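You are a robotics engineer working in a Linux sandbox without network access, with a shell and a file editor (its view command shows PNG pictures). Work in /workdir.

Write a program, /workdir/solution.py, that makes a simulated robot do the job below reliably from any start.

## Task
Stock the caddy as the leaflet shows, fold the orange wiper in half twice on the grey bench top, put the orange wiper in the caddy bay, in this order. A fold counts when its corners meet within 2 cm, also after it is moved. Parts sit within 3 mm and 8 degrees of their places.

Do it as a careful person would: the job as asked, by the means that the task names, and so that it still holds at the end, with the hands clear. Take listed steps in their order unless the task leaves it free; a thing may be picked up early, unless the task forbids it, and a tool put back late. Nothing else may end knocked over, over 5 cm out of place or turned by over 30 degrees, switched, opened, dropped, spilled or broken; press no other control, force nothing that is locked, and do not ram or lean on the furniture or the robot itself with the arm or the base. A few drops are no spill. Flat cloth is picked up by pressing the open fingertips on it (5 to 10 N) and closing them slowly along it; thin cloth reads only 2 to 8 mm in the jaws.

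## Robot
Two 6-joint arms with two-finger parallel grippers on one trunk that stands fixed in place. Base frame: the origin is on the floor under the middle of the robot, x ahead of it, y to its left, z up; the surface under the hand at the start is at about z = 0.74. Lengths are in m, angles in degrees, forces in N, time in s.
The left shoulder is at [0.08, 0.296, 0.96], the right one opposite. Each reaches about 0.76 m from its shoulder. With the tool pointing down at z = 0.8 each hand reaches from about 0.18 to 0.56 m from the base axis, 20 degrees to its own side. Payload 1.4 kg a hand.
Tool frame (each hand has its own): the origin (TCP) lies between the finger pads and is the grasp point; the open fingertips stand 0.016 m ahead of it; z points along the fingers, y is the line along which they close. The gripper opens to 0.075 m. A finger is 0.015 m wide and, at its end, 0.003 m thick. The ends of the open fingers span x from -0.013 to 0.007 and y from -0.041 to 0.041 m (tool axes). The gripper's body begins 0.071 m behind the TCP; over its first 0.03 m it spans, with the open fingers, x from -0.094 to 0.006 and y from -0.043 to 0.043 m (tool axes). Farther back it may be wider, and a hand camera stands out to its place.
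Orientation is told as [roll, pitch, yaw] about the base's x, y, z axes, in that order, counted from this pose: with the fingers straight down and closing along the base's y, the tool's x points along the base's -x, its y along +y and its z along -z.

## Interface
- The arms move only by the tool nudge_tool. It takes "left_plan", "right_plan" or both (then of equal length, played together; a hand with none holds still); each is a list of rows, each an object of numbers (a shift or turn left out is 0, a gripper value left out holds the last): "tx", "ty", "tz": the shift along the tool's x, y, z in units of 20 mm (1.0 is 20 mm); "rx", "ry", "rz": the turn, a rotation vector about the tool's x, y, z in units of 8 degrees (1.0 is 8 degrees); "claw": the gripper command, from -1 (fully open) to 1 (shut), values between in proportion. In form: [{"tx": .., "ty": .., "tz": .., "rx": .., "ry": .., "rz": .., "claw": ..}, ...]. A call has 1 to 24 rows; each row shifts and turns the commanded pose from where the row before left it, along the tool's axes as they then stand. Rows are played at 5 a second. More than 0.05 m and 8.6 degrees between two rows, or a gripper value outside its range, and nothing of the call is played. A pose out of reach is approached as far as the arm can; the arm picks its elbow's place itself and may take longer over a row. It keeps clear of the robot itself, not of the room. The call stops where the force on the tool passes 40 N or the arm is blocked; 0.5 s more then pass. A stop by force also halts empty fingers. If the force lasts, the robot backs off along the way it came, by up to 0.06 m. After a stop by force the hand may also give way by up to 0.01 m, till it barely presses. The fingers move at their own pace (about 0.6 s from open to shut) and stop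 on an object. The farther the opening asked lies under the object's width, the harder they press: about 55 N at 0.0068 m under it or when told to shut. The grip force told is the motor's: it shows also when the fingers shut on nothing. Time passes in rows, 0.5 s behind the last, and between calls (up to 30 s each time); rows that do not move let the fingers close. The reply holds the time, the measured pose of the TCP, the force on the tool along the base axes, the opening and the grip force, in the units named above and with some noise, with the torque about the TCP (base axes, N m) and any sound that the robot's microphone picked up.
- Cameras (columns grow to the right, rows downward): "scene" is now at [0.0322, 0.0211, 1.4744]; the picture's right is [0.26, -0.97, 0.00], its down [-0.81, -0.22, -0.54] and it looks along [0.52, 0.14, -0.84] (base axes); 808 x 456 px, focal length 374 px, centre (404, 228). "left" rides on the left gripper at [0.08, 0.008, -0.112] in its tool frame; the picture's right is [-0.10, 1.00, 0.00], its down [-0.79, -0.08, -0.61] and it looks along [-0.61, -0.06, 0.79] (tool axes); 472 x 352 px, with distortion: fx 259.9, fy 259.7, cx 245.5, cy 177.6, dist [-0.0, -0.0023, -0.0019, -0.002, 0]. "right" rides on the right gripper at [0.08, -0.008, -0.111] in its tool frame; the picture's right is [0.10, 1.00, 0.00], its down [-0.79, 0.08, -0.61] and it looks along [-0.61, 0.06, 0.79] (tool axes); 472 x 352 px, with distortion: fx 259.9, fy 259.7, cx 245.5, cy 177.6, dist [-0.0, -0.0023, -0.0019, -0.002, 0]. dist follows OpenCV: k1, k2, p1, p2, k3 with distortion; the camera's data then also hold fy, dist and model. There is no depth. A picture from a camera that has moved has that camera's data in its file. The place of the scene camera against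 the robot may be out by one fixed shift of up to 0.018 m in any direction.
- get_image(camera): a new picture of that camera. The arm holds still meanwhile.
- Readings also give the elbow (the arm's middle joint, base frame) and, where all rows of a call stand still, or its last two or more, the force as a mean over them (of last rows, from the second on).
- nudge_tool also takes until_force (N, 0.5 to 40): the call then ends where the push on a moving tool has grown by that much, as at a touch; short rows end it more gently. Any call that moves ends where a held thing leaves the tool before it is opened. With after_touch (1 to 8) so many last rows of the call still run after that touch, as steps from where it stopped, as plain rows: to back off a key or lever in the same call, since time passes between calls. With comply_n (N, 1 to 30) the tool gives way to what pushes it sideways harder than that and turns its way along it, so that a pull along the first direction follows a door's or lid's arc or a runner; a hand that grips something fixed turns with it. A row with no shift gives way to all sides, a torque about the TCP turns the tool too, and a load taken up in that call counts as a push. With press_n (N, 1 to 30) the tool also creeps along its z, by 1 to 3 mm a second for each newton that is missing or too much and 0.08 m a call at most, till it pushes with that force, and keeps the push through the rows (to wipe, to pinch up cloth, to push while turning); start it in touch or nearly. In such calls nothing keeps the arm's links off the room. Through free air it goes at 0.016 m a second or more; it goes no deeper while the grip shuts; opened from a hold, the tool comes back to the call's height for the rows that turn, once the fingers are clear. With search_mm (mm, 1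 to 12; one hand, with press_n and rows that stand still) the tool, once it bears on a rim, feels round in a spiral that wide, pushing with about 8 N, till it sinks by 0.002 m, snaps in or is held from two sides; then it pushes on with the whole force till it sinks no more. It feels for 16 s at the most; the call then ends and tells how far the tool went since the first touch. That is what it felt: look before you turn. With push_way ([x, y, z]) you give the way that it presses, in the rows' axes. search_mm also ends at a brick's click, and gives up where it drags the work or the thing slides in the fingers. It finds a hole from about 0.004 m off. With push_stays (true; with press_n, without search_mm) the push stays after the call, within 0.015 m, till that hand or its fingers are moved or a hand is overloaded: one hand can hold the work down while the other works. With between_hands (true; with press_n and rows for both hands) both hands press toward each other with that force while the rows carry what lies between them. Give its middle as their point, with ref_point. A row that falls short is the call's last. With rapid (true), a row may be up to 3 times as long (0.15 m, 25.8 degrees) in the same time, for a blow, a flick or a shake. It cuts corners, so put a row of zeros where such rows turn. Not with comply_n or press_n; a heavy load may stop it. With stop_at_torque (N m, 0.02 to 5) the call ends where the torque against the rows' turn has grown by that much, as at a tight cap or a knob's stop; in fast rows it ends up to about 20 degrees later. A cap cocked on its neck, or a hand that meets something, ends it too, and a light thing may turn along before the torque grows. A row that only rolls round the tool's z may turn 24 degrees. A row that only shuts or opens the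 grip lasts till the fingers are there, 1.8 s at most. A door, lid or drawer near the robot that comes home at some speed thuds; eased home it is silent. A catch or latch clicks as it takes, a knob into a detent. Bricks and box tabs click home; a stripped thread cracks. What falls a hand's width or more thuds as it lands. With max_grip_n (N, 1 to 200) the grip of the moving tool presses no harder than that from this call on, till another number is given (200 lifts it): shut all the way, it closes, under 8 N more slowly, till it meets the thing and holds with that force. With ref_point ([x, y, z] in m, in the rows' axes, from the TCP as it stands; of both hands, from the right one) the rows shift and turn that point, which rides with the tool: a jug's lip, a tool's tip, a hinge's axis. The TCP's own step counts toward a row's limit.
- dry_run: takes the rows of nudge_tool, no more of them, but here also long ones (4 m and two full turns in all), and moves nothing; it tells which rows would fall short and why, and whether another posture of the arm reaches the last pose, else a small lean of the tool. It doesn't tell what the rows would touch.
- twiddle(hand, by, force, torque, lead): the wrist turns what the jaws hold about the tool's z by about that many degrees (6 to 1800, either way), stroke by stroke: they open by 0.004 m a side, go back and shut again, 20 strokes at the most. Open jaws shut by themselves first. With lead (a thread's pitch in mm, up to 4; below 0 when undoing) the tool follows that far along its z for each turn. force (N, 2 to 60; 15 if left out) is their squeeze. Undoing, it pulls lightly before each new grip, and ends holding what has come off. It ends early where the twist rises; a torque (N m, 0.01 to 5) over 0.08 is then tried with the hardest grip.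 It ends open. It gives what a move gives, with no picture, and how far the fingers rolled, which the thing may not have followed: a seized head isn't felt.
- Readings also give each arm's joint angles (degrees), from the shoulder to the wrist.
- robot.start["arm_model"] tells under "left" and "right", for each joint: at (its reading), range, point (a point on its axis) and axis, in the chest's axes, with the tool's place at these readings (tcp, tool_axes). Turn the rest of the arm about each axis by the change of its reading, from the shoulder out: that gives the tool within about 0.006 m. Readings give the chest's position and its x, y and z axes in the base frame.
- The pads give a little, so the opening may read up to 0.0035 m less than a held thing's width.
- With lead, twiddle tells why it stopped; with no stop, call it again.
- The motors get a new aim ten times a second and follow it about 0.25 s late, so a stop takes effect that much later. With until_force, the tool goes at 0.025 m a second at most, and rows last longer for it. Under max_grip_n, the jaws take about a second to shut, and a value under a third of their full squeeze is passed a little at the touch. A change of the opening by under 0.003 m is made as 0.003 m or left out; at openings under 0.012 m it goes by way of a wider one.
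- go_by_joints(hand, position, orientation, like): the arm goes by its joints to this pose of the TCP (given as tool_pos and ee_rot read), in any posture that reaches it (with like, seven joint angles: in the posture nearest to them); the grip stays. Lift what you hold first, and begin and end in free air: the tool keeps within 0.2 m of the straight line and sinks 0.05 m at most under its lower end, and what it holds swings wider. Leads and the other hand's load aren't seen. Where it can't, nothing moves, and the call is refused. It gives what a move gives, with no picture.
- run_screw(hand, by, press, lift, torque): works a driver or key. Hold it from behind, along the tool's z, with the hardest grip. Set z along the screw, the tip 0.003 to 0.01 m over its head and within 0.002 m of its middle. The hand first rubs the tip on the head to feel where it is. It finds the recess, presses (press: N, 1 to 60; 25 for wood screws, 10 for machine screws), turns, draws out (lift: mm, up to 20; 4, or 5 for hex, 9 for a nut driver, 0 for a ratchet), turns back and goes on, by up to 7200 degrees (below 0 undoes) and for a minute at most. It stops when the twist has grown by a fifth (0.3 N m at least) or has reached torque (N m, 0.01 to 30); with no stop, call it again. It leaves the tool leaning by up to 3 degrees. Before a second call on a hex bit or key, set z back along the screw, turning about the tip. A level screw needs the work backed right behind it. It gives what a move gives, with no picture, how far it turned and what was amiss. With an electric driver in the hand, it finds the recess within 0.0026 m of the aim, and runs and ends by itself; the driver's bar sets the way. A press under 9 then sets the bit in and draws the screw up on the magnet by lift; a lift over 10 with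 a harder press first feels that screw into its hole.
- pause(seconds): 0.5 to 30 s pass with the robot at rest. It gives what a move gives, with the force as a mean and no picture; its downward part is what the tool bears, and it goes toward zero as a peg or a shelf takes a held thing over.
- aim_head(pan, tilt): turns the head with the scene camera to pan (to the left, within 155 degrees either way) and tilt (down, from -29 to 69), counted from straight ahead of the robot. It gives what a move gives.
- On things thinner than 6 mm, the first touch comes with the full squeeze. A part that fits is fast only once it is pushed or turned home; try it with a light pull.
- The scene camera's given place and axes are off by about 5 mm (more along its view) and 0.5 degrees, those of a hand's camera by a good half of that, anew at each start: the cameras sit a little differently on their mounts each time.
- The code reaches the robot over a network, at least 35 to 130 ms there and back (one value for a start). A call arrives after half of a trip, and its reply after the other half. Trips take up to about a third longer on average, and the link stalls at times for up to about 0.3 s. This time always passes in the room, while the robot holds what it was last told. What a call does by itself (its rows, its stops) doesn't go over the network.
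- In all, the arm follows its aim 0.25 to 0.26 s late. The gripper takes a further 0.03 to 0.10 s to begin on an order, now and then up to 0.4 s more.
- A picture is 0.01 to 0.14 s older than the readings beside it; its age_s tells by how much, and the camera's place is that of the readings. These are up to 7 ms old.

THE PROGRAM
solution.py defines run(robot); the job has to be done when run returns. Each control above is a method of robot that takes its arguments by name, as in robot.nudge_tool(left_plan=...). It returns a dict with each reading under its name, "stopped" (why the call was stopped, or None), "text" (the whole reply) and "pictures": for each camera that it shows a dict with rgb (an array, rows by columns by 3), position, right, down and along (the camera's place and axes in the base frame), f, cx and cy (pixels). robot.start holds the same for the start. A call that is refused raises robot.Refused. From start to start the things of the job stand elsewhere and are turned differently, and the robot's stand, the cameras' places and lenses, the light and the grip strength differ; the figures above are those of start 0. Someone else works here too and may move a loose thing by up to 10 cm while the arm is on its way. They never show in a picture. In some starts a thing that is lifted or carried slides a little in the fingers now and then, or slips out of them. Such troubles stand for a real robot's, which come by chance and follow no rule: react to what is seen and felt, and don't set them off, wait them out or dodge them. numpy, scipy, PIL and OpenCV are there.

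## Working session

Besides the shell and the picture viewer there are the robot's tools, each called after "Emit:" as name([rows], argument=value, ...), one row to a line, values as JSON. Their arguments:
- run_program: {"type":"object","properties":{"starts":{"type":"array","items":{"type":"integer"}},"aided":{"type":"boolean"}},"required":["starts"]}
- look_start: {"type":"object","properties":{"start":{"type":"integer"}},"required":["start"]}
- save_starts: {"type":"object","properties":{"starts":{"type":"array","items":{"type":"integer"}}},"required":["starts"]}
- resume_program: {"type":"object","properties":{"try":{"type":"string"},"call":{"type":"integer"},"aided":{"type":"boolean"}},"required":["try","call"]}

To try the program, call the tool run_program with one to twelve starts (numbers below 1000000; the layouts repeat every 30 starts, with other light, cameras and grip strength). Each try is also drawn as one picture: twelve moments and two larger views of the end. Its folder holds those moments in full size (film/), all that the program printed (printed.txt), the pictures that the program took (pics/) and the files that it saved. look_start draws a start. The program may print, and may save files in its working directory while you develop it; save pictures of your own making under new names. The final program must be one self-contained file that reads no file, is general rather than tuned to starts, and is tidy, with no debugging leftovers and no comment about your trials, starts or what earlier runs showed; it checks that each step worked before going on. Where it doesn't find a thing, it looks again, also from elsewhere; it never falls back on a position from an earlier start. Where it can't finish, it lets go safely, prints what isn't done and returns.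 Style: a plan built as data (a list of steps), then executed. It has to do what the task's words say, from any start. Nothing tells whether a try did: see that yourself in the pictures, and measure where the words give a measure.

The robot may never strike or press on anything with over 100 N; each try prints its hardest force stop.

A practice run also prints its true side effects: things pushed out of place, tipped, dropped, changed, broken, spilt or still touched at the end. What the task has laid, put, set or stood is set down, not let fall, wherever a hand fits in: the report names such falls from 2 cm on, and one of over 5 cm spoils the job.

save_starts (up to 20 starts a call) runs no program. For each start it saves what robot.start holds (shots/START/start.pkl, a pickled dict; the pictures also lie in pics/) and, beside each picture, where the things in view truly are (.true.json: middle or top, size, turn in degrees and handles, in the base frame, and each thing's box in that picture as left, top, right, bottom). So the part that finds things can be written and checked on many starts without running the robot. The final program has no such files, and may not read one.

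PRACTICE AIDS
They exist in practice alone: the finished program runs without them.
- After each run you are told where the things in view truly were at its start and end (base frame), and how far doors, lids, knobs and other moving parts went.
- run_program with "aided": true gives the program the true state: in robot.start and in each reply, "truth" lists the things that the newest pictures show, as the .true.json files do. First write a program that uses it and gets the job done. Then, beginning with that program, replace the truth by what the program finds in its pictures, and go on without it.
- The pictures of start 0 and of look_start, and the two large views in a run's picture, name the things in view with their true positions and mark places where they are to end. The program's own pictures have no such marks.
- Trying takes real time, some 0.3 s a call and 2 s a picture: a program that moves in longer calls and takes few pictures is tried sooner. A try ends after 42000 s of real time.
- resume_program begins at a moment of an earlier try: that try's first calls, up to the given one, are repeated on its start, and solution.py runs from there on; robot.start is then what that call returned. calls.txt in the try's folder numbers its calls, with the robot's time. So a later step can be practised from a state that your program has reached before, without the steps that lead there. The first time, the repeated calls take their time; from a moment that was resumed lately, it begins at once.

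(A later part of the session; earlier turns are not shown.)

```bash
cd /workdir/dev; cat dbg.py; cat tu.py; cat L.sh; wc ../runs/136_start*/log.txt; cut -c1-220 ../runs/136_start25/log.txt
```

```text
# ---- dev only
import pickle as _pk, time as _time, os as _os
np.set_printoptions(precision=4, suppress=True, linewidth=200)
class _D: n=0; t0=_time.time(); truth={}; calls=0; time=0; on=True; last=None; tag=''
def dbg(*a):
    if _D.on: print(f'[{_time.time()-_D.t0:.0f}s c{_D.calls} t{_D.time}]',*a,file=open('log.txt','a'))
    else: print(*a)
def dbg_move(rig,hand,reply,options):
    arm=rig.arms[hand]
    print(f'c{_D.calls} t{reply["time"]}',hand,'at',arm.point,'off',np.round((arm.read[:3,3]-pose_at(hand,arm.aim)[:3,3])*1e3,1),np.round(arm.angles-arm.aim,2),'F',arm.force,'open',arm.opening,options,reply['stopped'],
          [l for l in reply['text'].split('\n') if not l.startswith(('left_','right_','time:','chest','head pan')) and 'joints allow' not in l],file=open('moves.txt','a'))
def dbg_view(rig,camera,view):
    view.n=_D.n; d=dict(vars(view)); d['rgb']=np.clip(np.round(view.rgb),0,255).astype(np.uint8)
    view.n=_D.n
    _pk.dump(dict(view=d,cam=camera,truth=_D.truth,calls=_D.calls),open(f'v{_D.n:03d}_{camera}.pkl','wb')); _D.n+=1
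def dbg_save(name,**k):
    if _D.on: _pk.dump(k,open(f's{_D.n:03d}_{name}.pkl','wb'))
def dbg_img(name,im):
    if _D.on: cv2.imwrite(f'i{_D.n:03d}_{name}.png',np.clip(im,0,255).astype(np.uint8)[...,::-1])
class Rec:
    def __init__(s,r):
        s._r=r; s.start=r.start; s.Refused=r.Refused; s._t(r.start)
    def _t(s,rep):
        _D.last=rep; _D.time=rep.get('time',_D.time)
        _D.truth={**_D.truth,**{t['name']:t for t in rep.get('truth') or []}}
    def __getattr__(s,n):
        def f(**k):
            rep=getattr(s._r,n)(**k); _D.calls+=1; s._t(rep); return rep
        return f
def load_view(f):
    d=_pk.load(open(f,'rb')); v=View.__new__(View); v.arms_in_view=[]; vars(v).update(d['view']); v.rgb=v.rgb.astype(np.float32); v.truth=d['truth']; v.cam=d['cam']; v.calls=d['calls']; v.n=f[-14:]; return v
def start_sig(robot):
    p=robot.start['pictures']; return tuple(np.round(np.r_[p['scene']['position'],robot.start['head pan, tilt']],3).tolist())
def dev_setup(robot,park=True):
    rig=Rig(robot); sig=start_sig(robot) if 'left' in robot.start.get('pictures',{}) else None
    if park:
        rig.swing({h:park_pose(h) for h in SIDE}); rig.take(robot.aim_head(pan=0,tilt=57))
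    if sig in _CAL or (sig is None and _USE):
        c=_CAL[sig or _USE]
        for h,a in rig.arms.items(): a.errors,a.camera_error=map(np.array,c['arms'][h])
        rig.scene_error=np.array(c['scene']); caddy=np.array(c['caddy'])
    else:
        view=rig.look('scene'); seen=find_caddy(view)
        caddy=calibrate(rig,find_room(view))
        rig.scene_error=fit_scene_camera(view,caddy,seen)
    dbg_save('cal',sig=sig,caddy=caddy,arms={h:(a.errors,a.camera_error) for h,a in rig.arms.items()},scene=rig.scene_error)
    _D.caddy=caddy
    return rig,caddy
def mine(points): return np.array(points)
def W(tag=''):
    if 'orange wiper' not in _D.truth: return
    w=_D.truth['orange wiper']; c=mine(w['own_corners']); dbg('wiper',tag,np.round(c,3).tolist(),w['lies_open'],w['top_z'],'sides',np.round(np.linalg.norm(c-np.roll(c,1,0),axis=1),3)); return c
def dev_room(caddy):
    cx,cy=caddy[:2,3]
    lx,ly=_D.truth['leaflet']['centre'][:2] if 'leaflet' in _D.truth else (cx+0.35,cy-0.08)
    return Room(caddy,cx-0.19,cy+0.385,pose_of([lx,ly,BENCH_Z])@turn_about_z(_D.truth['leaflet']['yaw']+90 if 'leaflet' in _D.truth else 0)@small_motion([-0.097,0,0,0,np.radians(LEAFLET_LEAN),0]),{**{k:Part(k,at_height(carry(caddy,k.socket),BAY_Z)) for k in KINDS},**{k.name:Part(k,at_height(_D.truth[k.name]['centre'],BENCH_Z)) for k in KINDS if k.name in _D.truth}})
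def FE(tag):
    c=W(tag)
    if c is None: return
    d=lambda i,j:np.linalg.norm(c[i]-c[j]); dbg(tag,'fold1 err',np.round(min([d(0,1),d(2,3)],[d(0,3),d(1,2)],key=max),4),'all',round(max(d(i,j) for i in range(4) for j in range(i)),4))
def survey(rig,tag):
    o=Outline(rig.look('scene')); dbg('#',tag,round(o.area,4)); dbg('tips',[(np.round(c.point[:2],3).tolist(),round(c.angle),c.lengths.tolist(),round(float(c.blunt),3)) for c in o.corners]); FE('# '+tag); return o
def SE(tag):
    c=W(tag)
    if c is None: return
    pairs=min([(0,1),(3,2)],[(0,3),(1,2)],key=lambda ps:max(np.linalg.norm(c[i]-c[j]) for i,j in ps))
    u=unit(at_height(c[list(pairs[0])].mean(0)-c[list(pairs[1])].mean(0),0)); u*=np.sign(u[0]); w=np.cross(u,UP)
    dbg('strip errors (along, out)',[(np.round(c[i,:2],3).tolist(),np.round(1e3*np.array([(c[i]-c[j])@u,(c[i]-c[j])@w,c[i,2]-c[j,2]])).tolist()) for i,j in pairs])

def true_of(room,kind):
    t=_D.truth.get(kind.name); c=_D.truth.get('care caddy')
    if not t or not c: return None
    M=getattr(_D,'M',None)
    if M is None: M=_D.M=_D.caddy@np.linalg.inv(caddy_pose(*c['centre'][:2],c['yaw']+90))
    return carry(M,t['centre']),t['tilt']
def dbg_part(tag,view,room,part,*a):
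    t=true_of(room,part.kind)
    dbg(tag,getattr(view,'n',''),part.kind.name,np.round(a,2),*(() if t is None else ('err',np.round(1e3*(part.middle-t[0]),1),'tilt',round(part.tilt,1),t[1])))
from lib import *
import glob,pickle,time
from mont import mont
def runcal(run):
    return pickle.load(open(sorted(glob.glob(f'../runs/{run}/s*_cal.pkl'))[0],'rb'))
def to_mine(run,truth,caddy=None):
    caddy=runcal(run)['caddy'] if caddy is None else caddy
    c=truth['care caddy']; return caddy@np.linalg.inv(caddy_pose(*c['centre'][:2],c['yaw']+90))
def true_part(k,truth,M): return Part(k,carry(M,at_height(truth[k.name]['centre'],truth[k.name]['foot_top_z'][0])))
def crop(v,part,marks=True,sc=4,pose=None):
    pose=v.pose if pose is None else pose
    pts,n=part_outline(part,v,pose); uv=v.project(carry(frame_about(part),pts),pose)
    c=uv.mean(0); z=min(6,400/(np.ptp(uv,axis=0).max()+14)); 
    up=unit(np.diff(v.project(part.foot+np.outer([0,.05],part.axis),pose),axis=0)[0]); A=np.array([[-up[1],up[0]],[-up[0],-up[1]]])*z
    Mx=np.c_[A,np.array([85,210])-A@c]; im=cv2.warpAffine(v.rgb,Mx,(170,420),flags=cv2.INTER_CUBIC).clip(0,255).astype('uint8')[...,::-1].copy()
    if marks:
        for q in uv@A.T+Mx[:,2]: cv2.circle(im,(int(round(q[0])),int(round(q[1]))),1,(0,255,0),-1)
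        toward,side,_=across_view(part.foot,part.axis,pose[:3,3],.03)
        for h,r in zip(part.kind.heights[2:],part.kind.radii[2:]):
            q=v.project(part.foot+h*part.axis+r*toward,pose)@A.T+Mx[:,2]; cv2.circle(im,(int(round(q[0])),int(round(q[1]))),1,(255,255,0),-1)
    return im
#!/bin/bash
# L.sh N regex : log lines of the last N runs
cd /workdir/runs; for R in $(ls | tail -$(( $1 > 12 ? 1 : $1 ))); do echo == $R; grep -E "TROUB|Error|RESULT|$2" $R/log.txt | sed -E 's/np.float64//g; s/array//g; s/^\[[0-9]*s (c[0-9]*) t[0-9.]*\]/\1/; s/sides.*//; s/ +/ /g' | uniq | cut -c1-${C:-190} | head -${H:-60}; tail -3 $R/printed.txt 2>/dev/null | grep -E "Error|line"; done; date
   272   3797  19742 ../runs/136_start0/log.txt
   317   4569  23618 ../runs/136_start1/log.txt
   231   3256  16710 ../runs/136_start10/log.txt
   280   3971  20628 ../runs/136_start15/log.txt
   257   3632  19172 ../runs/136_start2/log.txt
   272   3679  19039 ../runs/136_start22/log.txt
   288   4012  20624 ../runs/136_start25/log.txt
   271   3755  19756 ../runs/136_start3/log.txt
   318   4484  23293 ../runs/136_start4/log.txt
   241   3301  17120 ../runs/136_start5/log.txt
   334   4779  25152 ../runs/136_start6/log.txt
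   285   4066  20974 ../runs/136_start7/log.txt
  3366  47301 245828 total
[11s c5 t5.9] find 1 False no-go gauge [0.254 0.33  0.74 ] 0.89
[11s c5 t5.9] find 1 False grease pot [0.46  0.386 0.74 ] 0.87
[12s c5 t5.9] find 1 False go gauge [0.3   0.256 0.74 ] 0.86
[12s c5 t5.9] find 1 False brass brush [0.454 0.218 0.74 ] 0.84
[12s c5 t5.9] find 1 False swab tube [0.554 0.142 0.74 ] 0.79
[12s c5 t5.9] find 1 False spirit bottle [0.408 0.23  0.74 ] 0.78
[12s c5 t5.9] find 1 False oil bottle [0.508 0.266 0.74 ] 0.77
[12s c5 t5.9] find 1 False bristle brush [0.224 0.216 0.74 ] 0.72
[12s c5 t5.9] find 1 False polish bottle [0.582 0.252 0.74 ] 0.69
[12s c5 t5.9] find 1 False loupe [0.416 0.126 0.764] 0.37
[14s c5 t5.9] find 1 True loupe [ 0.2851 -0.2209  0.751 ] 0.54
[18s c7 t12.8] sight 2 bristle brush [0.81 0.78] err [-1.4  1.7  0.2] tilt 0.0 0
[19s c7 t12.8] sight 2 no-go gauge [0.71 0.4 ] err [-8.  -3.  -0.5] tilt 0.0 0
[19s c7 t12.8] sight 2 go gauge [0.76 0.87] err [-2.2  2.2 -0.4] tilt 0.0 0
[19s c7 t12.8] sight 2 spirit bottle [0.73 0.58] err [-0.4 -0.4 -0.4] tilt 0.1 0
[20s c7 t12.8] sight 2 brass brush [0.71 0.81] err [-0.9  0.3  0.3] tilt 0.1 0
[20s c7 t12.8] sight 2 grease pot [0. 0.] err [-16.7 -14.9   0.5] tilt 0.0 0
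[23s c9 t15.8] sight 3 no-go gauge [0.86 0.8 ] err [ 1.5 -2.6 -0.4] tilt 0.0 0
[27s c11 t20.7] sight 4 loupe [0.46 0.34] err [ 109.9 -498.   -10.1] tilt 90.2 0
[30s c13 t23.3] sight 5 loupe [0.47 0.39] err [ 108.8 -497.9  -10. ] tilt 90.1 0
[30s c13 t23.3] sight 5 swab tube [0. 0.] err [-16.3 -16.2   0. ] tilt 0.0 0
[30s c13 t23.3] find 5 False loupe [ 0.308 -0.192  0.74 ] 0.32
[30s c13 t23.3] find 5 True loupe [ 0.3173 -0.1718  0.751 ] 0.63
[31s c13 t23.3] sight 5 loupe [0.64 0.25] err [ 118.6 -483.9   -9.6] tilt 88.9 0
[34s c15 t28.9] sight 6 grease pot [0.95 0.81] err [-0.8 -0.2  1.1] tilt 0.0 0
[34s c15 t28.9] sight 6 oil bottle [0.91 0.9 ] err [-0.7 -1.   0.8] tilt 0.2 0
[34s c15 t28.9] sight 6 swab tube [0.86 0.49] err [-0.3 -1.5  0.2] tilt 0.1 0
[35s c15 t28.9] sight 6 polish bottle [0.64 0.7 ] err [ 0.5 -1.2  0.6] tilt 0.1 0
[35s c15 t28.9] find 6 False loupe [0.468 0.164 0.74 ] 0.34
[35s c15 t28.9] find 6 True loupe [0.4414 0.162  0.751 ] 0.54
[35s c15 t28.9] sight 6 loupe [0.57 0.22] err [ 266.8 -128.2   -9.9] tilt 89.8 0
[38s c17 t32.3] find 7 False loupe [0.196 0.29  0.74 ] 0.63
[38s c17 t32.3] sight 7 loupe [0.66 0.4 ] err [ 2.7  2.2 -0.1] tilt 0.0 0
[41s c19 t35.1] find 8 False loupe [0.18  0.426 0.74 ] 0.28
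[41s c19 t35.1] find 8 True loupe [0.6271 0.2837 0.751 ] 0.54
[41s c19 t35.1] sight 8 loupe [0.49 0.38] err [450.2   5.2  -9.9] tilt 89.6 0
[44s c21 t38.2] find 9 False loupe [0.488 0.404 0.74 ] 0.21
[44s c21 t38.2] find 9 True loupe [0.4958 0.4107 0.751 ] 0.4
[47s c23 t41.3] find 10 False loupe [0.418 0.24  0.74 ] 0.29
[47s c23 t41.3] find 10 True loupe [0.59   0.0786 0.751 ] 0.38
[51s c25 t45.8] find 11 False loupe [0.676 0.2   0.74 ] 0.61
[51s c25 t45.8] sight 11 loupe [0.61 0.4 ] err [470.5 -93.1   0. ] tilt 0.0 0
[54s c27 t48.7] find 12 False loupe [0.412 0.052 0.764] 0.52
[54s c27 t48.7] sight 12 loupe [0.53 0.38] err [ 215.5 -233.3   24. ] tilt 0.0 0
[56s c29 t51.5] find 13 False loupe [0.41  0.054 0.764] 0.49
[56s c29 t51.5] sight 13 loupe [0.52 0.3 ] err [ 216.  -236.6   24. ] tilt 0.0 0
[59s c31 t55.4] find 14 False loupe [0.47  0.09  0.764] 0.29
[60s c31 t55.4] find 14 True loupe [0.4703 0.0791 0.775 ] 0.46
[60s c31 t55.4] sight 14 loupe [0.45 0.3 ] err [ 261.7 -193.1   14.1] tilt 90.0 0
[63s c33 t58.7] find 15 False loupe [0.474 0.054 0.764] 0.4
[64s c33 t58.7] find 15 True loupe [0.4793 0.0218 0.775 ] 0.45
[64s c33 t58.7] sight 15 loupe [0.43 0.22] err [ 279.2 -243.8   14. ] tilt 90.1 0
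[67s c35 t61.9] find 16 False loupe [0.432 0.056 0.764] 0.29
[67s c35 t61.9] find 16 True loupe [0.4369 0.0351 0.775 ] 0.46
[67s c35 t61.9] sight 16 loupe [0.47 0.  ] err [   5.3 -110.3   14. ] tilt 90.0 0
[67s c35 t61.9] SURVEY ['loupe']
[69s c35 t61.9] direct oil bottle True 0.0 0.0
[70s c35 t61.9] track left 9 0.6
[72s c36 t66.4] track left 3 0.6
[73s c37 t67.3] track left 3 0.6
[74s c39 t69.0] sight 17 oil bottle [0.78 0.49] err [-8.1  0.1  0.5] tilt 0.3 0
[76s c41 t70.5] sight 18 oil bottle [0.89 0.57] err [2.1 0.7 0.5] tilt 0.3 0
[79s c44 t75.0] grip oil bottle 0.028 0.0292 [0.8 3.  1. ]
[80s c45 t76.7] TROUBLE oil bottle a move was cut short (out of reach)
[85s c47 t80.2] find 19 False no-go gauge [0.254 0.33  0.74 ] 0.89
[85s c47 t80.2] find 19 False grease pot [0.46  0.386 0.74 ] 0.87
[85s c47 t80.2] find 19 False go gauge [0.3   0.256 0.74 ] 0.86
[86s c47 t80.2] find 19 False brass brush [0.454 0.218 0.74 ] 0.85
[86s c47 t80.2] find 19 False swab tube [0.554 0.142 0.74 ] 0.81
[86s c47 t80.2] find 19 False spirit bottle [0.408 0.23  0.74 ] 0.78
[86s c47 t80.2] find 19 False polish bottle [0.582 0.252 0.74 ] 0.73
[86s c47 t80.2] find 19 False bristle brush [0.224 0.216 0.74 ] 0.71
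[86s c47 t80.2] find 19 False loupe [0.414 0.056 0.764] 0.39
[86s c47 t80.2] find 19 True loupe [ 0.3113 -0.1718  0.751 ] 0.54
[93s c49 t86.8] sight 20 bristle brush [0.79 0.74] err [-0.9  1.9  0.2] tilt 0.1 0
[93s c49 t86.8] sight 20 no-go gauge [0.73 0.5 ] err [-7.  -3.1 -0.5] tilt 0.0 0
[93s c49 t86.8] sight 20 go gauge [0.74 0.91] err [-1.9  1.9 -0.4] tilt 0.1 0
[93s c49 t86.8] sight 20 spirit bottle [0.76 0.57] err [ 0.2 -0.2 -0.4] tilt 0.1 0
[94s c49 t86.8] sight 20 brass brush [0.67 0.87] err [-0.6  0.6  0.4] tilt 0.1 0
[94s c49 t86.8] sight 20 grease pot [0. 0.] err [-16.7 -14.9   0.5] tilt 0.0 0
[98s c51 t91.0] sight 21 loupe [0.62 0.31] err [ 115.3 -474.4  -10. ] tilt 90.1 0
[99s c51 t91.0] sight 21 swab tube [0. 0.] err [-16.3 -16.2   0. ] tilt 0.0 0
[103s c53 t93.8] sight 22 loupe [0.67 0.38] err [ 116.  -483.4  -10.1] tilt 90.1 0
[103s c53 t93.8] sight 22 grease pot [0. 0.] err [-16.7 -14.9   0.5] tilt 0.0 0
[103s c53 t93.8] sight 22 swab tube [0. 0.] err [-16.3 -16.2   0. ] tilt 0.0 0
[103s c53 t93.8] sight 22 polish bottle [0. 0.] err [-13.  -16.2   0.5] tilt 0.0 0
[103s c53 t93.8] find 22 False loupe [ 0.312 -0.194  0.74 ] 0.43
[103s c53 t93.8] sight 22 loupe [0.44 0.3 ] err [ 115.3 -491.7   -0. ] tilt 0.0 0
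[108s c55 t98.0] sight 23 grease pot [0.91 0.59] err [-2.  -0.4  0.7] tilt 0.0 0
[109s c55 t98.0] find 23 False loupe [0.2   0.288 0.74 ] 0.73
[109s c55 t98.0] sight 23 loupe [0.75 0.85] err [ 1.5  2.9 -0. ] tilt 0.1 0
[114s c57 t103.3] sight 24 loupe [0.36 0.7 ] err [-3.9  0.2  0. ] tilt 0.1 0
[114s c57 t103.3] find 24 False loupe [0.408 0.062 0.764] 0.47
[114s c57 t103.3] sight 24 loupe [0.5  0.22] err [ 215.6 -227.1   24. ] tilt 0.0 0
[118s c59 t107.2] sight 25 swab tube [0.91 0.49] err [-1.8 -0.7  0.1] tilt 0.1 0
[118s c59 t107.2] sight 25 polish bottle [0.22 0.25] err [18.9 20.1  0.5] tilt 0.0 0
[119s c59 t107.2] find 25 False loupe [0.464 0.06  0.764] 0.33
[119s c59 t107.2] find 25 True loupe [0.4494 0.164  0.751 ] 0.54
[119s c59 t107.2] sight 25 loupe [0.52 0.2 ] err [ 275.4 -136.4   -9.9] tilt 89.6 0
[123s c61 t110.6] sight 26 polish bottle [0.66 0.52] err [-1.5 -1.8  0.7] tilt 0.1 0
[123s c61 t110.6] find 26 False loupe [0.59  0.272 0.74 ] 0.29
[125s c61 t110.6] find 26 True loupe [0.6058 0.2013 0.751 ] 0.53
[125s c61 t110.6] sight 26 loupe [0.59 0.42] err [426.5 -95.2 -10.2] tilt 90.4 0
[129s c63 t115.0] find 27 False loupe [0.192 0.294 0.74 ] 0.62
[129s c63 t115.0] sight 27 loupe [0.65 0.58] err [-1.7  8.4  0. ] tilt 0.0 0
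[134s c65 t120.1] sight 28 loupe [0.3  0.69] err [-1.2 -1.4 -0. ] tilt 0.1 0
[134s c65 t120.1] find 28 False loupe [0.196 0.288 0.74 ] 0.31
[135s c65 t120.1] find 28 True loupe [0.166  0.2854 0.751 ] 0.66
[135s c65 t120.1] sight 28 loupe [0.7  0.42] err [-33.1  18.1  -9.9] tilt 89.8 0
[140s c67 t124.6] find 29 False loupe [0.444 0.22  0.74 ] 0.36
[141s c67 t124.6] find 29 True loupe [0.4314 0.164  0.751 ] 0.42
[141s c67 t124.6] sight 29 loupe [0.46 0.3 ] err [ 262.8 -136.6  -10. ] tilt 89.9 0
[146s c69 t127.8] find 30 False loupe [0.578 0.264 0.74 ] 0.22
[147s c69 t127.8] find 30 True loupe [0.5126 0.414  0.751 ] 0.35
[151s c71 t132.2] find 31 False loupe [0.478 0.402 0.74 ] 0.28
[151s c71 t132.2] find 31 True loupe [0.824  0.3734 0.751 ] 0.47
[151s c71 t132.2] sight 31 loupe [0.49 0.48] err [620.9 105.3  -9.7] tilt 89.3 0
[155s c73 t135.3] sight 32 loupe [0.44 0.44] err [629.6  99.8  -9.9] tilt 89.7 0
[155s c73 t135.3] find 32 False loupe [0.754 0.418 0.74 ] 0.25
[158s c73 t135.3] find 32 True loupe [0.832  0.2966 0.751 ] 0.49
[158s c73 t135.3] sight 32 loupe [0.48 0.25] err [630.1 -13.1 -10. ] tilt 90.0 0
[162s c75 t139.8] find 33 False loupe [0.58  0.238 0.74 ] 0.23
[163s c75 t139.8] find 33 True loupe [0.594  0.0454 0.751 ] 0.39
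[168s c77 t143.9] find 34 False loupe [0.42  0.06  0.764] 0.52
[168s c77 t143.9] sight 34 loupe [0.57 0.35] err [ 226.4 -229.5   24. ] tilt 0.0 0
[172s c79 t146.8] find 35 False loupe [0.424 0.164 0.74 ] 0.6
[172s c79 t146.8] sight 35 loupe [0.61 0.5 ] err [ 221.5 -121.9    0. ] tilt 0.1 0
[172s c79 t146.8] direct oil bottle True 0.0 0.0
[173s c79 t146.8] track left 9 0.6
[177s c81 t150.4] held 36 oil bottle [0.94 2.67 2.62 0.76 5.77] err [-2.3  1.1  3.7] tilt 0.8 2
[177s c81 t150.4] deck 36 (253, array([ 1. , -0. ,  1.1]))
[179s c83 t152.3] held 37 oil bottle [0.93 2.35 2.35 0.91 4.6 ] err [-5.1  1.5  5.4] tilt 3.3 1
[179s c83 t152.3] deck 37 (222, array([ 0.9, -0.4,  0.9]))
[182s c85 t154.5] over [-4.3  1.6 22.2]
[183s c86 t155.9] down [-4.8  2.2  4.7] [-1.9  0.1  3.4]
[186s c89 t159.5] sight 38 oil bottle [0.82 0.71] err [-1.2  0.1  0.2] tilt 4.1 0
[186s c89 t159.5] STOCKED oil bottle True
[188s c89 t159.5] direct spirit bottle True 0.0 0.1
[191s c91 t163.1] sight 39 spirit bottle [0.78 0.59] err [-1.5  0.9 -0.4] tilt 0.1 0
[193s c93 t164.9] sight 40 spirit bottle [0.78 0.51] err [-1.8  0.1 -0.3] tilt 0.0 0
[196s c96 t169.4] grip spirit bottle 0.026 0.0273 [ 0.6  0.  -1.7]
[202s c99 t174.8] held 41 spirit bottle [0.65 2.17 1.83 0.84 5.38] err [-1.9  2.9  5.3] tilt 0.2 0
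[203s c99 t174.8] deck 41 (176, array([ 0.9, -0.9,  1. ]))
[205s c101 t176.7] held 42 spirit bottle [0.56 1.75 1.47 0.86 2.31] err [-2.6  3.3  6.3] tilt 1.1 0
[205s c101 t176.7] deck 42 (159, array([ 1. , -0.3,  0.7]))
[207s c103 t178.9] over [ 0.9 -0.4 24.3]
[209s c104 t180.3] down [ 0.7  0.3 23.2] [-0.6  0.9 12.8]
[210s c106 t181.1] held 43 spirit bottle [0.47 1.62 1.4  0.8  4.71] err [-4.7  5.5  8.3] tilt 2.4 0
[211s c106 t181.1] deck 43 (159, array([ 0.9, -0.6,  0.4]))
[213s c108 t183.3] over [ 0.6  0.2 27.7]
[215s c109 t184.8] down [-0.6  1.9 25.5] [-0.9  0.7 20.1]
[216s c111 t185.6] held 44 spirit bottle [0.49 1.75 1.61 0.89 2.55] err [-4.5  4.4  8.6] tilt 2.6 0
[216s c111 t185.6] deck 44 (159, array([ 0.6, -1.6, -0.4]))
[219s c113 t188.1] over [ 1.4  0.6 27.6]
[221s c114 t189.7] down [ 0.3  1.7 23.7] [-1.5  1.5 22.8]
[222s c115 t190.4] TROUBLE spirit bottle the spirit bottle does not go down to its place
[229s c118 t195.9] find 45 False no-go gauge [0.254 0.33  0.74 ] 0.89
[229s c118 t195.9] find 45 False grease pot [0.46  0.386 0.74 ] 0.88
[229s c118 t195.9] find 45 False brass brush [0.454 0.218 0.74 ] 0.85
[229s c118 t195.9] find 45 False go gauge [0.3   0.256 0.74 ] 0.85
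[229s c118 t195.9] find 45 False swab tube [0.554 0.142 0.74 ] 0.81
[229s c118 t195.9] find 45 False polish bottle [0.582 0.252 0.74 ] 0.75
[229s c118 t195.9] find 45 False bristle brush [0.224 0.216 0.74 ] 0.73
[229s c118 t195.9] find 45 False loupe [0.414 0.056 0.764] 0.37
[230s c118 t195.9] find 45 True loupe [ 0.2811 -0.2163  0.751 ] 0.54
[236s c120 t201.0] sight 46 bristle brush [0.65 0.79] err [-2.4  2.4  0.1] tilt 0.1 0
[237s c120 t201.0] sight 46 no-go gauge [0.8  0.49] err [ 3.  -4.1 -0.4] tilt 0.0 0
[237s c120 t201.0] sight 46 go gauge [0.65 0.61] err [-3.4  1.6 -0.4] tilt 0.1 0
[242s c122 t205.0] sight 47 loupe [0.53 0.42] err [ 110.2 -496.8  -10. ] tilt 89.8 0
[245s c124 t207.0] sight 48 loupe [0.45 0.36] err [ 109.4 -500.6   -9.8] tilt 89.4 0
[245s c124 t207.0] sight 48 brass brush [0. 0.] err [-14.1 -14.9   0. ] tilt 0.0 0
[245s c124 t207.0] sight 48 swab tube [0. 0.] err [-16.3 -16.2   0. ] tilt 0.0 0
[246s c124 t207.0] find 48 False loupe [ 0.314 -0.202  0.74 ] 0.35
[247s c124 t207.0] find 48 True loupe [ 0.312  -0.1734  0.751 ] 0.62
[247s c124 t207.0] sight 48 loupe [0.64 0.5 ] err [ 117.3 -486.9  -10.2] tilt 90.5 0
[251s c126 t209.6] sight 49 loupe [0.63 0.42] err [ 117.  -486.8  -10. ] tilt 90.1 0
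[251s c126 t209.6] sight 49 brass brush [0. 0.] err [-14.1 -14.9   0. ] tilt 0.0 0
[251s c126 t209.6] sight 49 swab tube [0. 0.] err [-16.3 -16.2   0. ] tilt 0.0 0
[251s c126 t209.6] find 49 False loupe [ 0.312 -0.188  0.74 ] 0.3
[252s c126 t209.6] find 49 True loupe [ 0.3243 -0.1771  0.751 ] 0.6
[252s c126 t209.6] sight 49 loupe [0.64 0.38] err [ 118.2 -483.1   -9.6] tilt 89.0 0
[257s c128 t214.2] sight 50 brass brush [0.84 0.79] err [-0.7  0.9  0.2] tilt 0.0 0
[257s c128 t214.2] sight 50 grease pot [0. 0.] err [-16.7 -14.9   0.5] tilt 0.0 0
[257s c128 t214.2] sight 50 swab tube [0.67 0.71] err [  7.4 -12.4  -0. ] tilt 0.1 0
[257s c128 t214.2] sight 50 polish bottle [0.65 0.51] err [-2.1 -1.7  0.6] tilt 0.0 0
[258s c128 t214.2] find 50 False loupe [0.252 0.168 0.74 ] 0.47
[258s c128 t214.2] sight 50 loupe [0.47 0.18] err [  62.1 -114.7   -0. ] tilt 0.0 0
[261s c130 t217.2] sight 51 grease pot [0.9  0.59] err [-2.3  0.7  0.6] tilt 0.0 0
[261s c130 t217.2] find 51 False loupe [0.198 0.292 0.74 ] 0.54
[261s c130 t217.2] sight 51 loupe [0.54 0.56] err [0.1 0.6 0.1] tilt 0.1 0
[267s c132 t222.4] sight 52 loupe [0.37 0.7 ] err [-4.1 -0.1  0.1] tilt 0.1 0
[267s c132 t222.4] find 52 False loupe [0.398 0.07  0.764] 0.4
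[268s c132 t222.4] find 52 True loupe [0.2634 0.164  0.751 ] 0.62
[268s c132 t222.4] sight 52 loupe [0.62 0.3 ] err [  93.5 -130.1  -10. ] tilt 90.0 0
[272s c134 t225.8] find 53 False loupe [0.198 0.294 0.74 ] 0.35
[272s c134 t225.8] find 53 True loupe [0.1733 0.2998 0.751 ] 0.52
[272s c134 t225.8] sight 53 loupe [0.53 0.3 ] err [-31.7  28.4 -10. ] tilt 90.0 0
[278s c136 t230.1] find 54 False loupe [0.634 0.2   0.74 ] 0.33
[279s c136 t230.1] find 54 True loupe [0.6134 0.198  0.751 ] 0.55
[279s c136 t230.1] sight 54 loupe [0.57 0.39] err [433.3 -90.6  -9.9] tilt 89.6 0
[283s c138 t233.5] find 55 False loupe [0.648 0.2   0.74 ] 0.32
[283s c138 t233.5] find 55 True loupe [0.6094 0.198  0.751 ] 0.6
[283s c138 t233.5] sight 55 loupe [0.6  0.41] err [434.3 -92.2  -9.6] tilt 88.9 0
[288s c140 t237.9] find 56 False loupe [0.196 0.292 0.74 ] 0.63
[289s c140 t237.9] sight 56 loupe [0.64 0.81] err [-1.6 -1.2  0.4] tilt 0.0 0
[291s c142 t240.2] sight 57 loupe [0.41 0.84] err [-2.  -1.7  0.1] tilt 0.1 0
[292s c142 t240.2] find 57 False loupe [0.198 0.286 0.74 ] 0.39
[292s c142 t240.2] find 57 True loupe [0.2062 0.2807 0.751 ] 0.56
[292s c142 t240.2] sight 57 loupe [0.58 0.33] err [-14.1  -2.7 -10. ] tilt 90.2 0
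[296s c144 t243.4] find 58 False loupe [0.63  0.202 0.74 ] 0.26
[297s c144 t243.4] find 58 True loupe [0.4673 0.1602 0.775 ] 0.48
[297s c144 t243.4] sight 58 loupe [0.23 0.25] err [ 263.8 -151.6   14.2] tilt 89.6 0
[301s c146 t246.7] find 59 False loupe [0.196 0.292 0.74 ] 0.56
[301s c146 t246.7] sight 59 loupe [0.57 0.84] err [-2.2 -0.5  0.2] tilt 0.0 0
[305s c148 t249.5] sight 60 loupe [0.4  0.84] err [-2.  -0.9  0.1] tilt 0.1 0
[305s c148 t249.5] find 60 False loupe [0.194 0.292 0.74 ] 0.38
[305s c148 t249.5] find 60 True loupe [0.2062 0.2807 0.751 ] 0.56
[305s c148 t249.5] sight 60 loupe [0.58 0.34] err [-13.4  -2.2 -10.1] tilt 90.2 0
[310s c150 t253.9] find 61 False loupe [ 0.314 -0.208  0.74 ] 0.7
[310s c150 t253.9] sight 61 loupe [0.7 0.3] err [ 116.5 -494.8   -0. ] tilt 0.0 0
[310s c150 t253.9] direct spirit bottle True 0.0 11.3
[311s c150 t253.9] track left 9 0.6
[317s c152 t259.6] held 62 spirit bottle [0.67 2.24 1.88 0.94 3.3 ] err [-1.4  6.   9.3] tilt 4.0 2
[317s c152 t259.6] deck 62 (167, array([ 1.4, -0.5,  1. ]))
[317s c152 t259.6] TROUBLE spirit bottle the spirit bottle cannot be put down as it is held
[325s c154 t264.5] find 63 False grease pot [0.46  0.386 0.74 ] 0.89
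[325s c154 t264.5] find 63 False no-go gauge [0.254 0.33  0.74 ] 0.89
[325s c154 t264.5] find 63 False brass brush [0.454 0.218 0.74 ] 0.87
[325s c154 t264.5] find 63 False go gauge [0.3   0.256 0.74 ] 0.85
[325s c154 t264.5] find 63 False swab tube [0.554 0.142 0.74 ] 0.83
[326s c154 t264.5] find 63 False polish bottle [0.582 0.252 0.74 ] 0.75
[326s c154 t264.5] find 63 False bristle brush [0.224 0.216 0.74 ] 0.72
[326s c154 t264.5] find 63 False loupe [0.414 0.058 0.764] 0.37
[326s c154 t264.5] find 63 True loupe [ 0.308  -0.1694  0.751 ] 0.55
[332s c156 t269.8] sight 64 bristle brush [0.69 0.8 ] err [-2.2  2.5  0.1] tilt 0.0 0
[332s c156 t269.8] sight 64 no-go gauge [0.82 0.45] err [ 3.7 -3.4 -0.4] tilt 0.1 0
[332s c156 t269.8] sight 64 go gauge [0.72 0.63] err [-3.   1.8 -0.4] tilt 0.0 0
[337s c158 t273.8] sight 65 loupe [0.61 0.31] err [ 115.8 -484.   -10.1] tilt 90.1 0
[339s c160 t275.8] sight 66 loupe [0.64 0.45] err [ 116.4 -485.5   -9.8] tilt 89.6 0
[339s c160 t275.8] sight 66 brass brush [0. 0.] err [-14.1 -14.9   0. ] tilt 0.0 0
[340s c160 t275.8] sight 66 swab tube [0. 0.] err [-16.3 -16.2   0. ] tilt 0.0 0
[344s c162 t279.8] sight 67 brass brush [0.85 0.79] err [-0.6  1.3  0.2] tilt 0.0 0
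[344s c162 t279.8] sight 67 grease pot [0. 0.] err [-16.7 -14.9   0.5] tilt 0.0 0
[344s c162 t279.8] sight 67 swab tube [0.66 0.74] err [ 5.4 -8.9 -0. ] tilt 0.0 0
[344s c162 t279.8] sight 67 polish bottle [0.57 0.55] err [-0.6 -2.2  0.6] tilt 0.2 0
[348s c164 t282.6] sight 68 grease pot [0.91 0.54] err [-2.4  0.7  0.6] tilt 0.0 0
[348s c164 t282.6] direct spirit bottle True 0.0 inf
[348s c164 t282.6] direct spirit bottle False 0.0 inf
[373s c164 t282.6] detour spirit bottle [0.3606 0.3346 0.74  ] [0. 0. 1.] 25.1
[384s c166 t295.3] held 69 spirit bottle [0.81 2.48 2.29 0.9  1.52] err [-7.5  0.  10.2] tilt 0.7 2
[386s c168 t296.9] held 70 spirit bottle [0.77 2.38 2.29 0.92 1.5 ] err [-7.7  0.1 10.7] tilt 0.4 3
[386s c168 t296.9] over [-1.3  1.2 32.2]
[387s c169 t298.7] down [ 0.9  1.1 11.2] [-1.8  0.8  8.5]
[389s c171 t299.6] held 71 spirit bottle [0.76 2.35 1.81 0.96 0.99] err [-8.2  0.9 11.6] tilt 1.0 2
[389s c171 t299.6] over [ 2.6 -0.9 21.1]
[390s c172 t301.2] down [ 2.2 -2.  11.6] [ 0.1  0.  10.3]
[392s c174 t302.2] held 72 spirit bottle [0.76 2.26 1.8  0.91 0.78] err [-8.7 -0.7 11.9] tilt 0.5 2
[392s c174 t302.2] over [-0.2  0.5 17.4]
[393s c175 t303.5] down [ 1.1  0.3 11.3] [-1.   0.2 11.7]
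[394s c176 t304.5] TROUBLE spirit bottle the spirit bottle does not go down to its place
[400s c179 t310.1] find 73 False no-go gauge [0.254 0.33  0.74 ] 0.89
[400s c179 t310.1] find 73 False grease pot [0.46  0.386 0.74 ] 0.88
[400s c179 t310.1] find 73 False go gauge [0.3   0.256 0.74 ] 0.86
[400s c179 t310.1] find 73 False brass brush [0.454 0.218 0.74 ] 0.85
[400s c179 t310.1] find 73 False swab tube [0.554 0.142 0.74 ] 0.79
[400s c179 t310.1] find 73 False polish bottle [0.582 0.252 0.74 ] 0.73
[401s c179 t310.1] find 73 False bristle brush [0.224 0.216 0.74 ] 0.72
[401s c179 t310.1] find 73 False loupe [0.414 0.058 0.764] 0.38
[401s c179 t310.1] find 73 True loupe [ 0.2811 -0.2163  0.751 ] 0.54
[406s c181 t315.4] sight 74 bristle brush [0.65 0.8 ] err [-2.6  2.   0.2] tilt 0.1 0
[406s c181 t315.4] sight 74 no-go gauge [0.81 0.45] err [ 2.7 -4.1 -0.4] tilt 0.0 0
[406s c181 t315.4] sight 74 go gauge [0.78 0.67] err [-3.6  1.6 -0.4] tilt 0.0 0
[410s c183 t319.3] sight 75 loupe [0.55 0.36] err [ 111.1 -500.    -9.9] tilt 89.6 0
[413s c185 t321.3] sight 76 loupe [0.45 0.27] err [ 111.6 -500.8  -10.1] tilt 90.3 0
[413s c185 t321.3] sight 76 brass brush [0. 0.] err [-14.1 -14.9   0. ] tilt 0.0 0
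[413s c185 t321.3] sight 76 swab tube [0. 0.] err [-16.3 -16.2   0. ] tilt 0.0 0
[413s c185 t321.3] find 76 False loupe [ 0.314 -0.202  0.74 ] 0.36
[413s c185 t321.3] find 76 True loupe [ 0.312  -0.1714  0.751 ] 0.62
[413s c185 t321.3] sight 76 loupe [0.64 0.47] err [ 117.  -486.7  -10. ] tilt 89.9 0
[416s c187 t324.0] sight 77 loupe [0.64 0.45] err [ 115.6 -475.4  -10.1] tilt 90.1 0
[416s c187 t324.0] sight 77 brass brush [0. 0.] err [-14.1 -14.9   0. ] tilt 0.0 0
[416s c187 t324.0] sight 77 swab tube [0. 0.] err [-16.3 -16.2   0. ] tilt 0.0 0
[421s c189 t328.1] sight 78 brass brush [0.85 0.81] err [-0.4  1.5  0.2] tilt 0.1 0
[421s c189 t328.1] sight 78 grease pot [0. 0.] err [-16.7 -14.9   0.5] tilt 0.0 0
[421s c189 t328.1] sight 78 swab tube [0.61 0.73] err [  8.  -12.1  -0. ] tilt 0.1 0
[421s c189 t328.1] sight 78 polish bottle [0.63 0.52] err [-0.2  0.3  0.7] tilt 0.1 0
[424s c191 t330.9] sight 79 grease pot [0.91 0.59] err [-2.4  0.4  0.6] tilt 0.0 0
[424s c191 t330.9] PARTS 1
```

```bash
cd /workdir/dev; cat src/00_head.py src/20_view.py; cat mont.py; python3 - <<'E'
import pickle
d=pickle.load(open('../runs/136_start25/v042_left.pkl','rb')); print(d['truth']['spirit bottle']); print(d['truth']['care caddy']); print(d['view'].keys())
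E
```

```text
"""Stock the press care caddy, fold the orange wiper twice and lay it in the caddy's bay.

Lengths are in metres and angles in degrees unless a name says otherwise. A pose is a
4 x 4 matrix in the base frame. The arms' readings are some degrees off, so the program
first fits their errors to pictures of the caddy's deck and then works in corrected poses.
"""

from contextlib import suppress
from dataclasses import dataclass, field, replace
from functools import cached_property, lru_cache, partial
from itertools import permutations, product, repeat

import cv2
import numpy as np
from scipy import ndimage
from scipy.optimize import least_squares
from scipy.spatial.distance import cdist
from scipy.spatial.transform import Rotation

BENCH_Z = 0.74
UP = np.array([0.0, 0.0, 1.0])


class Trouble(Exception):
    """A step could not be done."""


# ---------------------------------------------------------------- poses


def pose_of(point, axes=np.eye(3)):
    pose = np.eye(4)
    pose[:3, :3], pose[:3, 3] = axes, point
    return pose


def small_motion(six):
    """The pose given by a shift and a rotation vector in radians."""
    return pose_of(six[:3], Rotation.from_rotvec(six[3:6]).as_matrix())


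def turn_about_z(angle):
    return small_motion([0, 0, 0, 0, 0, np.radians(angle)])


def six_of(pose):
    return np.r_[pose[:3, 3], Rotation.from_matrix(pose[:3, :3]).as_rotvec()]


def between(start, end):
    """The end pose as seen from the start pose."""
    return np.linalg.solve(start, end)


def carry(pose, points):
    return np.asarray(points) @ pose[:3, :3].T + pose[:3, 3]


def shifted(pose, by):
    return pose_of(pose[:3, 3] + by, pose[:3, :3])


def blend(start, end, share):
    turn = Rotation.from_matrix(start[:3, :3].T @ end[:3, :3]).as_rotvec()
    axes = start[:3, :3] @ Rotation.from_rotvec(turn * share).as_matrix()
    return pose_of(start[:3, 3] + share * (end[:3, 3] - start[:3, 3]), axes)


def gap(start, end):
    """Distance and angle between two poses."""
    six = six_of(between(start, end))
    return np.linalg.norm(six[:3]), np.degrees(np.linalg.norm(six[3:]))


def unit(vector):
    vector = np.asarray(vector, float)
    return vector / np.maximum(np.linalg.norm(vector, axis=-1, keepdims=True), 1e-12)


def level(heading):
    """The level unit vector with this heading."""
    angle = np.radians(heading)
    return np.stack([np.cos(angle), np.sin(angle), 0 * angle], -1)


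def heading_of(vector):
    return np.degrees(np.arctan2(vector[..., 1], vector[..., 0]))


def wrapped(angle):
    return (angle + 180) % 360 - 180


def at_height(point, z):
    return np.array([point[0], point[1], z])


def tool_axes(heading, lean, roll=0.0):
    """Axes of a tool whose fingers lean from straight down toward a heading."""
    angles = np.stack(np.broadcast_arrays(roll, -np.asarray(lean), heading), -1)
    return Rotation.from_euler("xyz", angles, degrees=True).as_matrix() * [-1, 1, -1]


def tool_pose(point, heading, lean, roll=0.0):
    return pose_of(point, tool_axes(heading, lean, roll))


# ---------------------------------------------------------------- pictures


class View:
    """A picture without lens distortion, and the pose of its camera."""

    def __init__(self, picture):
        self.focal = np.array([picture["f"], picture.get("fy", picture["f"])])
        self.centre = np.array([picture["cx"], picture["cy"]])
        self.rgb = picture["rgb"].astype(np.float32)
        if "dist" in picture:
            matrix = np.r_[np.c_[np.diag(self.focal), self.centre], [UP]]
            maps = cv2.initUndistortRectifyMap(matrix, np.asarray(picture["dist"], float), None, matrix,
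                                               self.rgb.shape[1::-1], cv2.CV_32FC1)
            self.rgb = cv2.remap(self.rgb, *maps, cv2.INTER_LINEAR, borderMode=cv2.BORDER_REPLICATE)
        axes = np.stack([picture["right"], picture["down"], picture["along"]], 1)
        self.given = self.pose = pose_of(picture["position"], Rotation.from_matrix(axes).as_matrix())
        self.read = self.slack = self.tool = self.opening = None
        self.arms_in_view = []

    @property
    def eye(self):
        return self.pose[:3, 3]

    @cached_property
    def smooth(self):
        return blurred(self.rgb, 0.7)

    def project(self, points, pose=None):
        pose = self.pose if pose is None else pose
        local = (np.asarray(points) - pose[:3, 3]) @ pose[:3, :3]
        return local[..., :2] / np.maximum(local[..., 2:], 1e-3) * self.focal + self.centre

    def rays(self, pixels):
        flat = (np.asarray(pixels, float) - self.centre) / self.focal
        return unit(np.concatenate([flat, np.ones_like(flat[..., :1])], -1) @ self.pose[:3, :3].T)

    def on_plane(self, pixels, z):
        rays = self.rays(pixels)
        return self.eye + rays * (z - self.eye[2]) / np.minimum(rays[..., 2:], -1e-3)

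    def inside(self, pixels, border=2):
        return ((pixels >= border) & (pixels < np.array(self.rgb.shape[1::-1]) - 1 - border)).all(-1)

    def sample(self, pixels, image=None):
        image = self.rgb if image is None else image
        places = pixels.reshape(-1, pixels.shape[-2], 2).astype(np.float32)
        values = cv2.remap(image, places, None, cv2.INTER_LINEAR, borderMode=cv2.BORDER_REPLICATE)
        return values.reshape(pixels.shape[:-1] + image.shape[2:])


class Chart:
    """A level grid of cells; rows run along the base's x, columns along its y."""

    def __init__(self, low, high, cell):
        self.low, self.cell = np.array(low[:2], float), cell
        self.shape = tuple(np.ceil((np.array(high[:2]) - self.low) / cell).astype(int) + 1)

    def points(self, z):
        places = self.place(np.moveaxis(np.indices(self.shape), 0, -1))
        return np.concatenate([places, np.full(self.shape + (1,), z)], -1)

    def place(self, cells):
        return self.low + np.asarray(cells) * self.cell

    def cells(self, points):
        return (np.asarray(points)[..., :2] - self.low) / self.cell

    def read(self, values, points, outside=0.0):
        cells = np.moveaxis(self.cells(points), -1, 0)
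        return ndimage.map_coordinates(values.astype(float), cells, order=1, cval=outside)


def blurred(image, sigma):
    return cv2.GaussianBlur(image.astype(np.float32), (0, 0), sigma)


def tint(rgb):
    """Colour without brightness."""
    logs = np.log(np.asarray(rgb, np.float32) + 20)
    return logs - logs.mean(-1, keepdims=True)


def largest_patch(mask, within=True):
    """The patch of a mask that has most cells within another."""
    labels = ndimage.label(mask)[0]
    counts = np.bincount(labels[mask & within], minlength=1)
    return mask & (labels == counts.argmax())


def peaks(scores, places):
    """Where each row of scores is highest, between the evenly spaced places; how high; if inside."""
    best = np.clip(scores.argmax(1), 1, len(places) - 2)
    before, top, after = (scores[np.arange(len(best)), best + k] for k in (-1, 0, 1))
    share = np.clip((before - after) / np.minimum(2 * (before - 2 * top + after), -1e-6), -1, 1)
    return places[best] + share * (places[1] - places[0]), top, (top >= before) & (top >= after)


def image_normals(view, points, tangents, pose=None):
    """Pixels of points on a curve and the curve's unit normals in the picture."""
    pixels = view.project(points, pose)
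    along = view.project(points + 1e-4 * tangents, pose) - pixels
    return pixels, unit(np.stack([along[..., 1], -along[..., 0]], -1))


import sys,pickle,cv2,numpy as np,glob
def load(f):
    if f.endswith('.pkl'):
        d=pickle.load(open(f,'rb')); im=d['pic']['rgb'][...,::-1]; hand=d['cam']!='scene'
    else:
        im=cv2.imread(f); hand=im.shape[1]<500
    im=np.ascontiguousarray(im[::-1,::-1] if hand else im)
    return im
def mont(fs,out,cols=3,sc=1.0):
    ims=[]
    for f in fs:
        im=load(f) if isinstance(f,str) else f
        im=cv2.resize(im,None,fx=sc,fy=sc,interpolation=cv2.INTER_CUBIC if sc>1 else cv2.INTER_AREA)
        if isinstance(f,str): cv2.putText(im,f.split('/')[-1][:-4],(3,12),0,0.45,(0,255,255),1)
        ims.append(im)
    h=max(i.shape[0] for i in ims); w=max(i.shape[1] for i in ims)
    rows=(len(ims)+cols-1)//cols
    M=np.zeros((rows*h,cols*w,3),np.uint8)
    for k,i in enumerate(ims): M[k//cols*h:k//cols*h+i.shape[0],k%cols*w:k%cols*w+i.shape[1]]=i
    cv2.imwrite(out,M)
if __name__=='__main__':
    mont(sys.argv[3:],'/workdir/view/v.png',int(sys.argv[1]),float(sys.argv[2]))
{'name': 'spirit bottle', 'centre': [0.471, 0.087, 0.808], 'size': [0.028, 0.028, 0.075], 'yaw': -112.0, 'tilt': 0, 'foot_top_z': [0.77, 0.846]}
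{'name': 'care caddy', 'centre': [0.348, 0.055, 0.752], 'size': [0.2, 0.3, 0.024], 'yaw': -90.0, 'tilt': 0, 'foot_top_z': [0.74, 0.764]}
dict_keys(['focal', 'centre', 'rgb', 'given', 'pose', 'read', 'slack', 'tool', 'opening', 'arms_in_view', 'n'])
```

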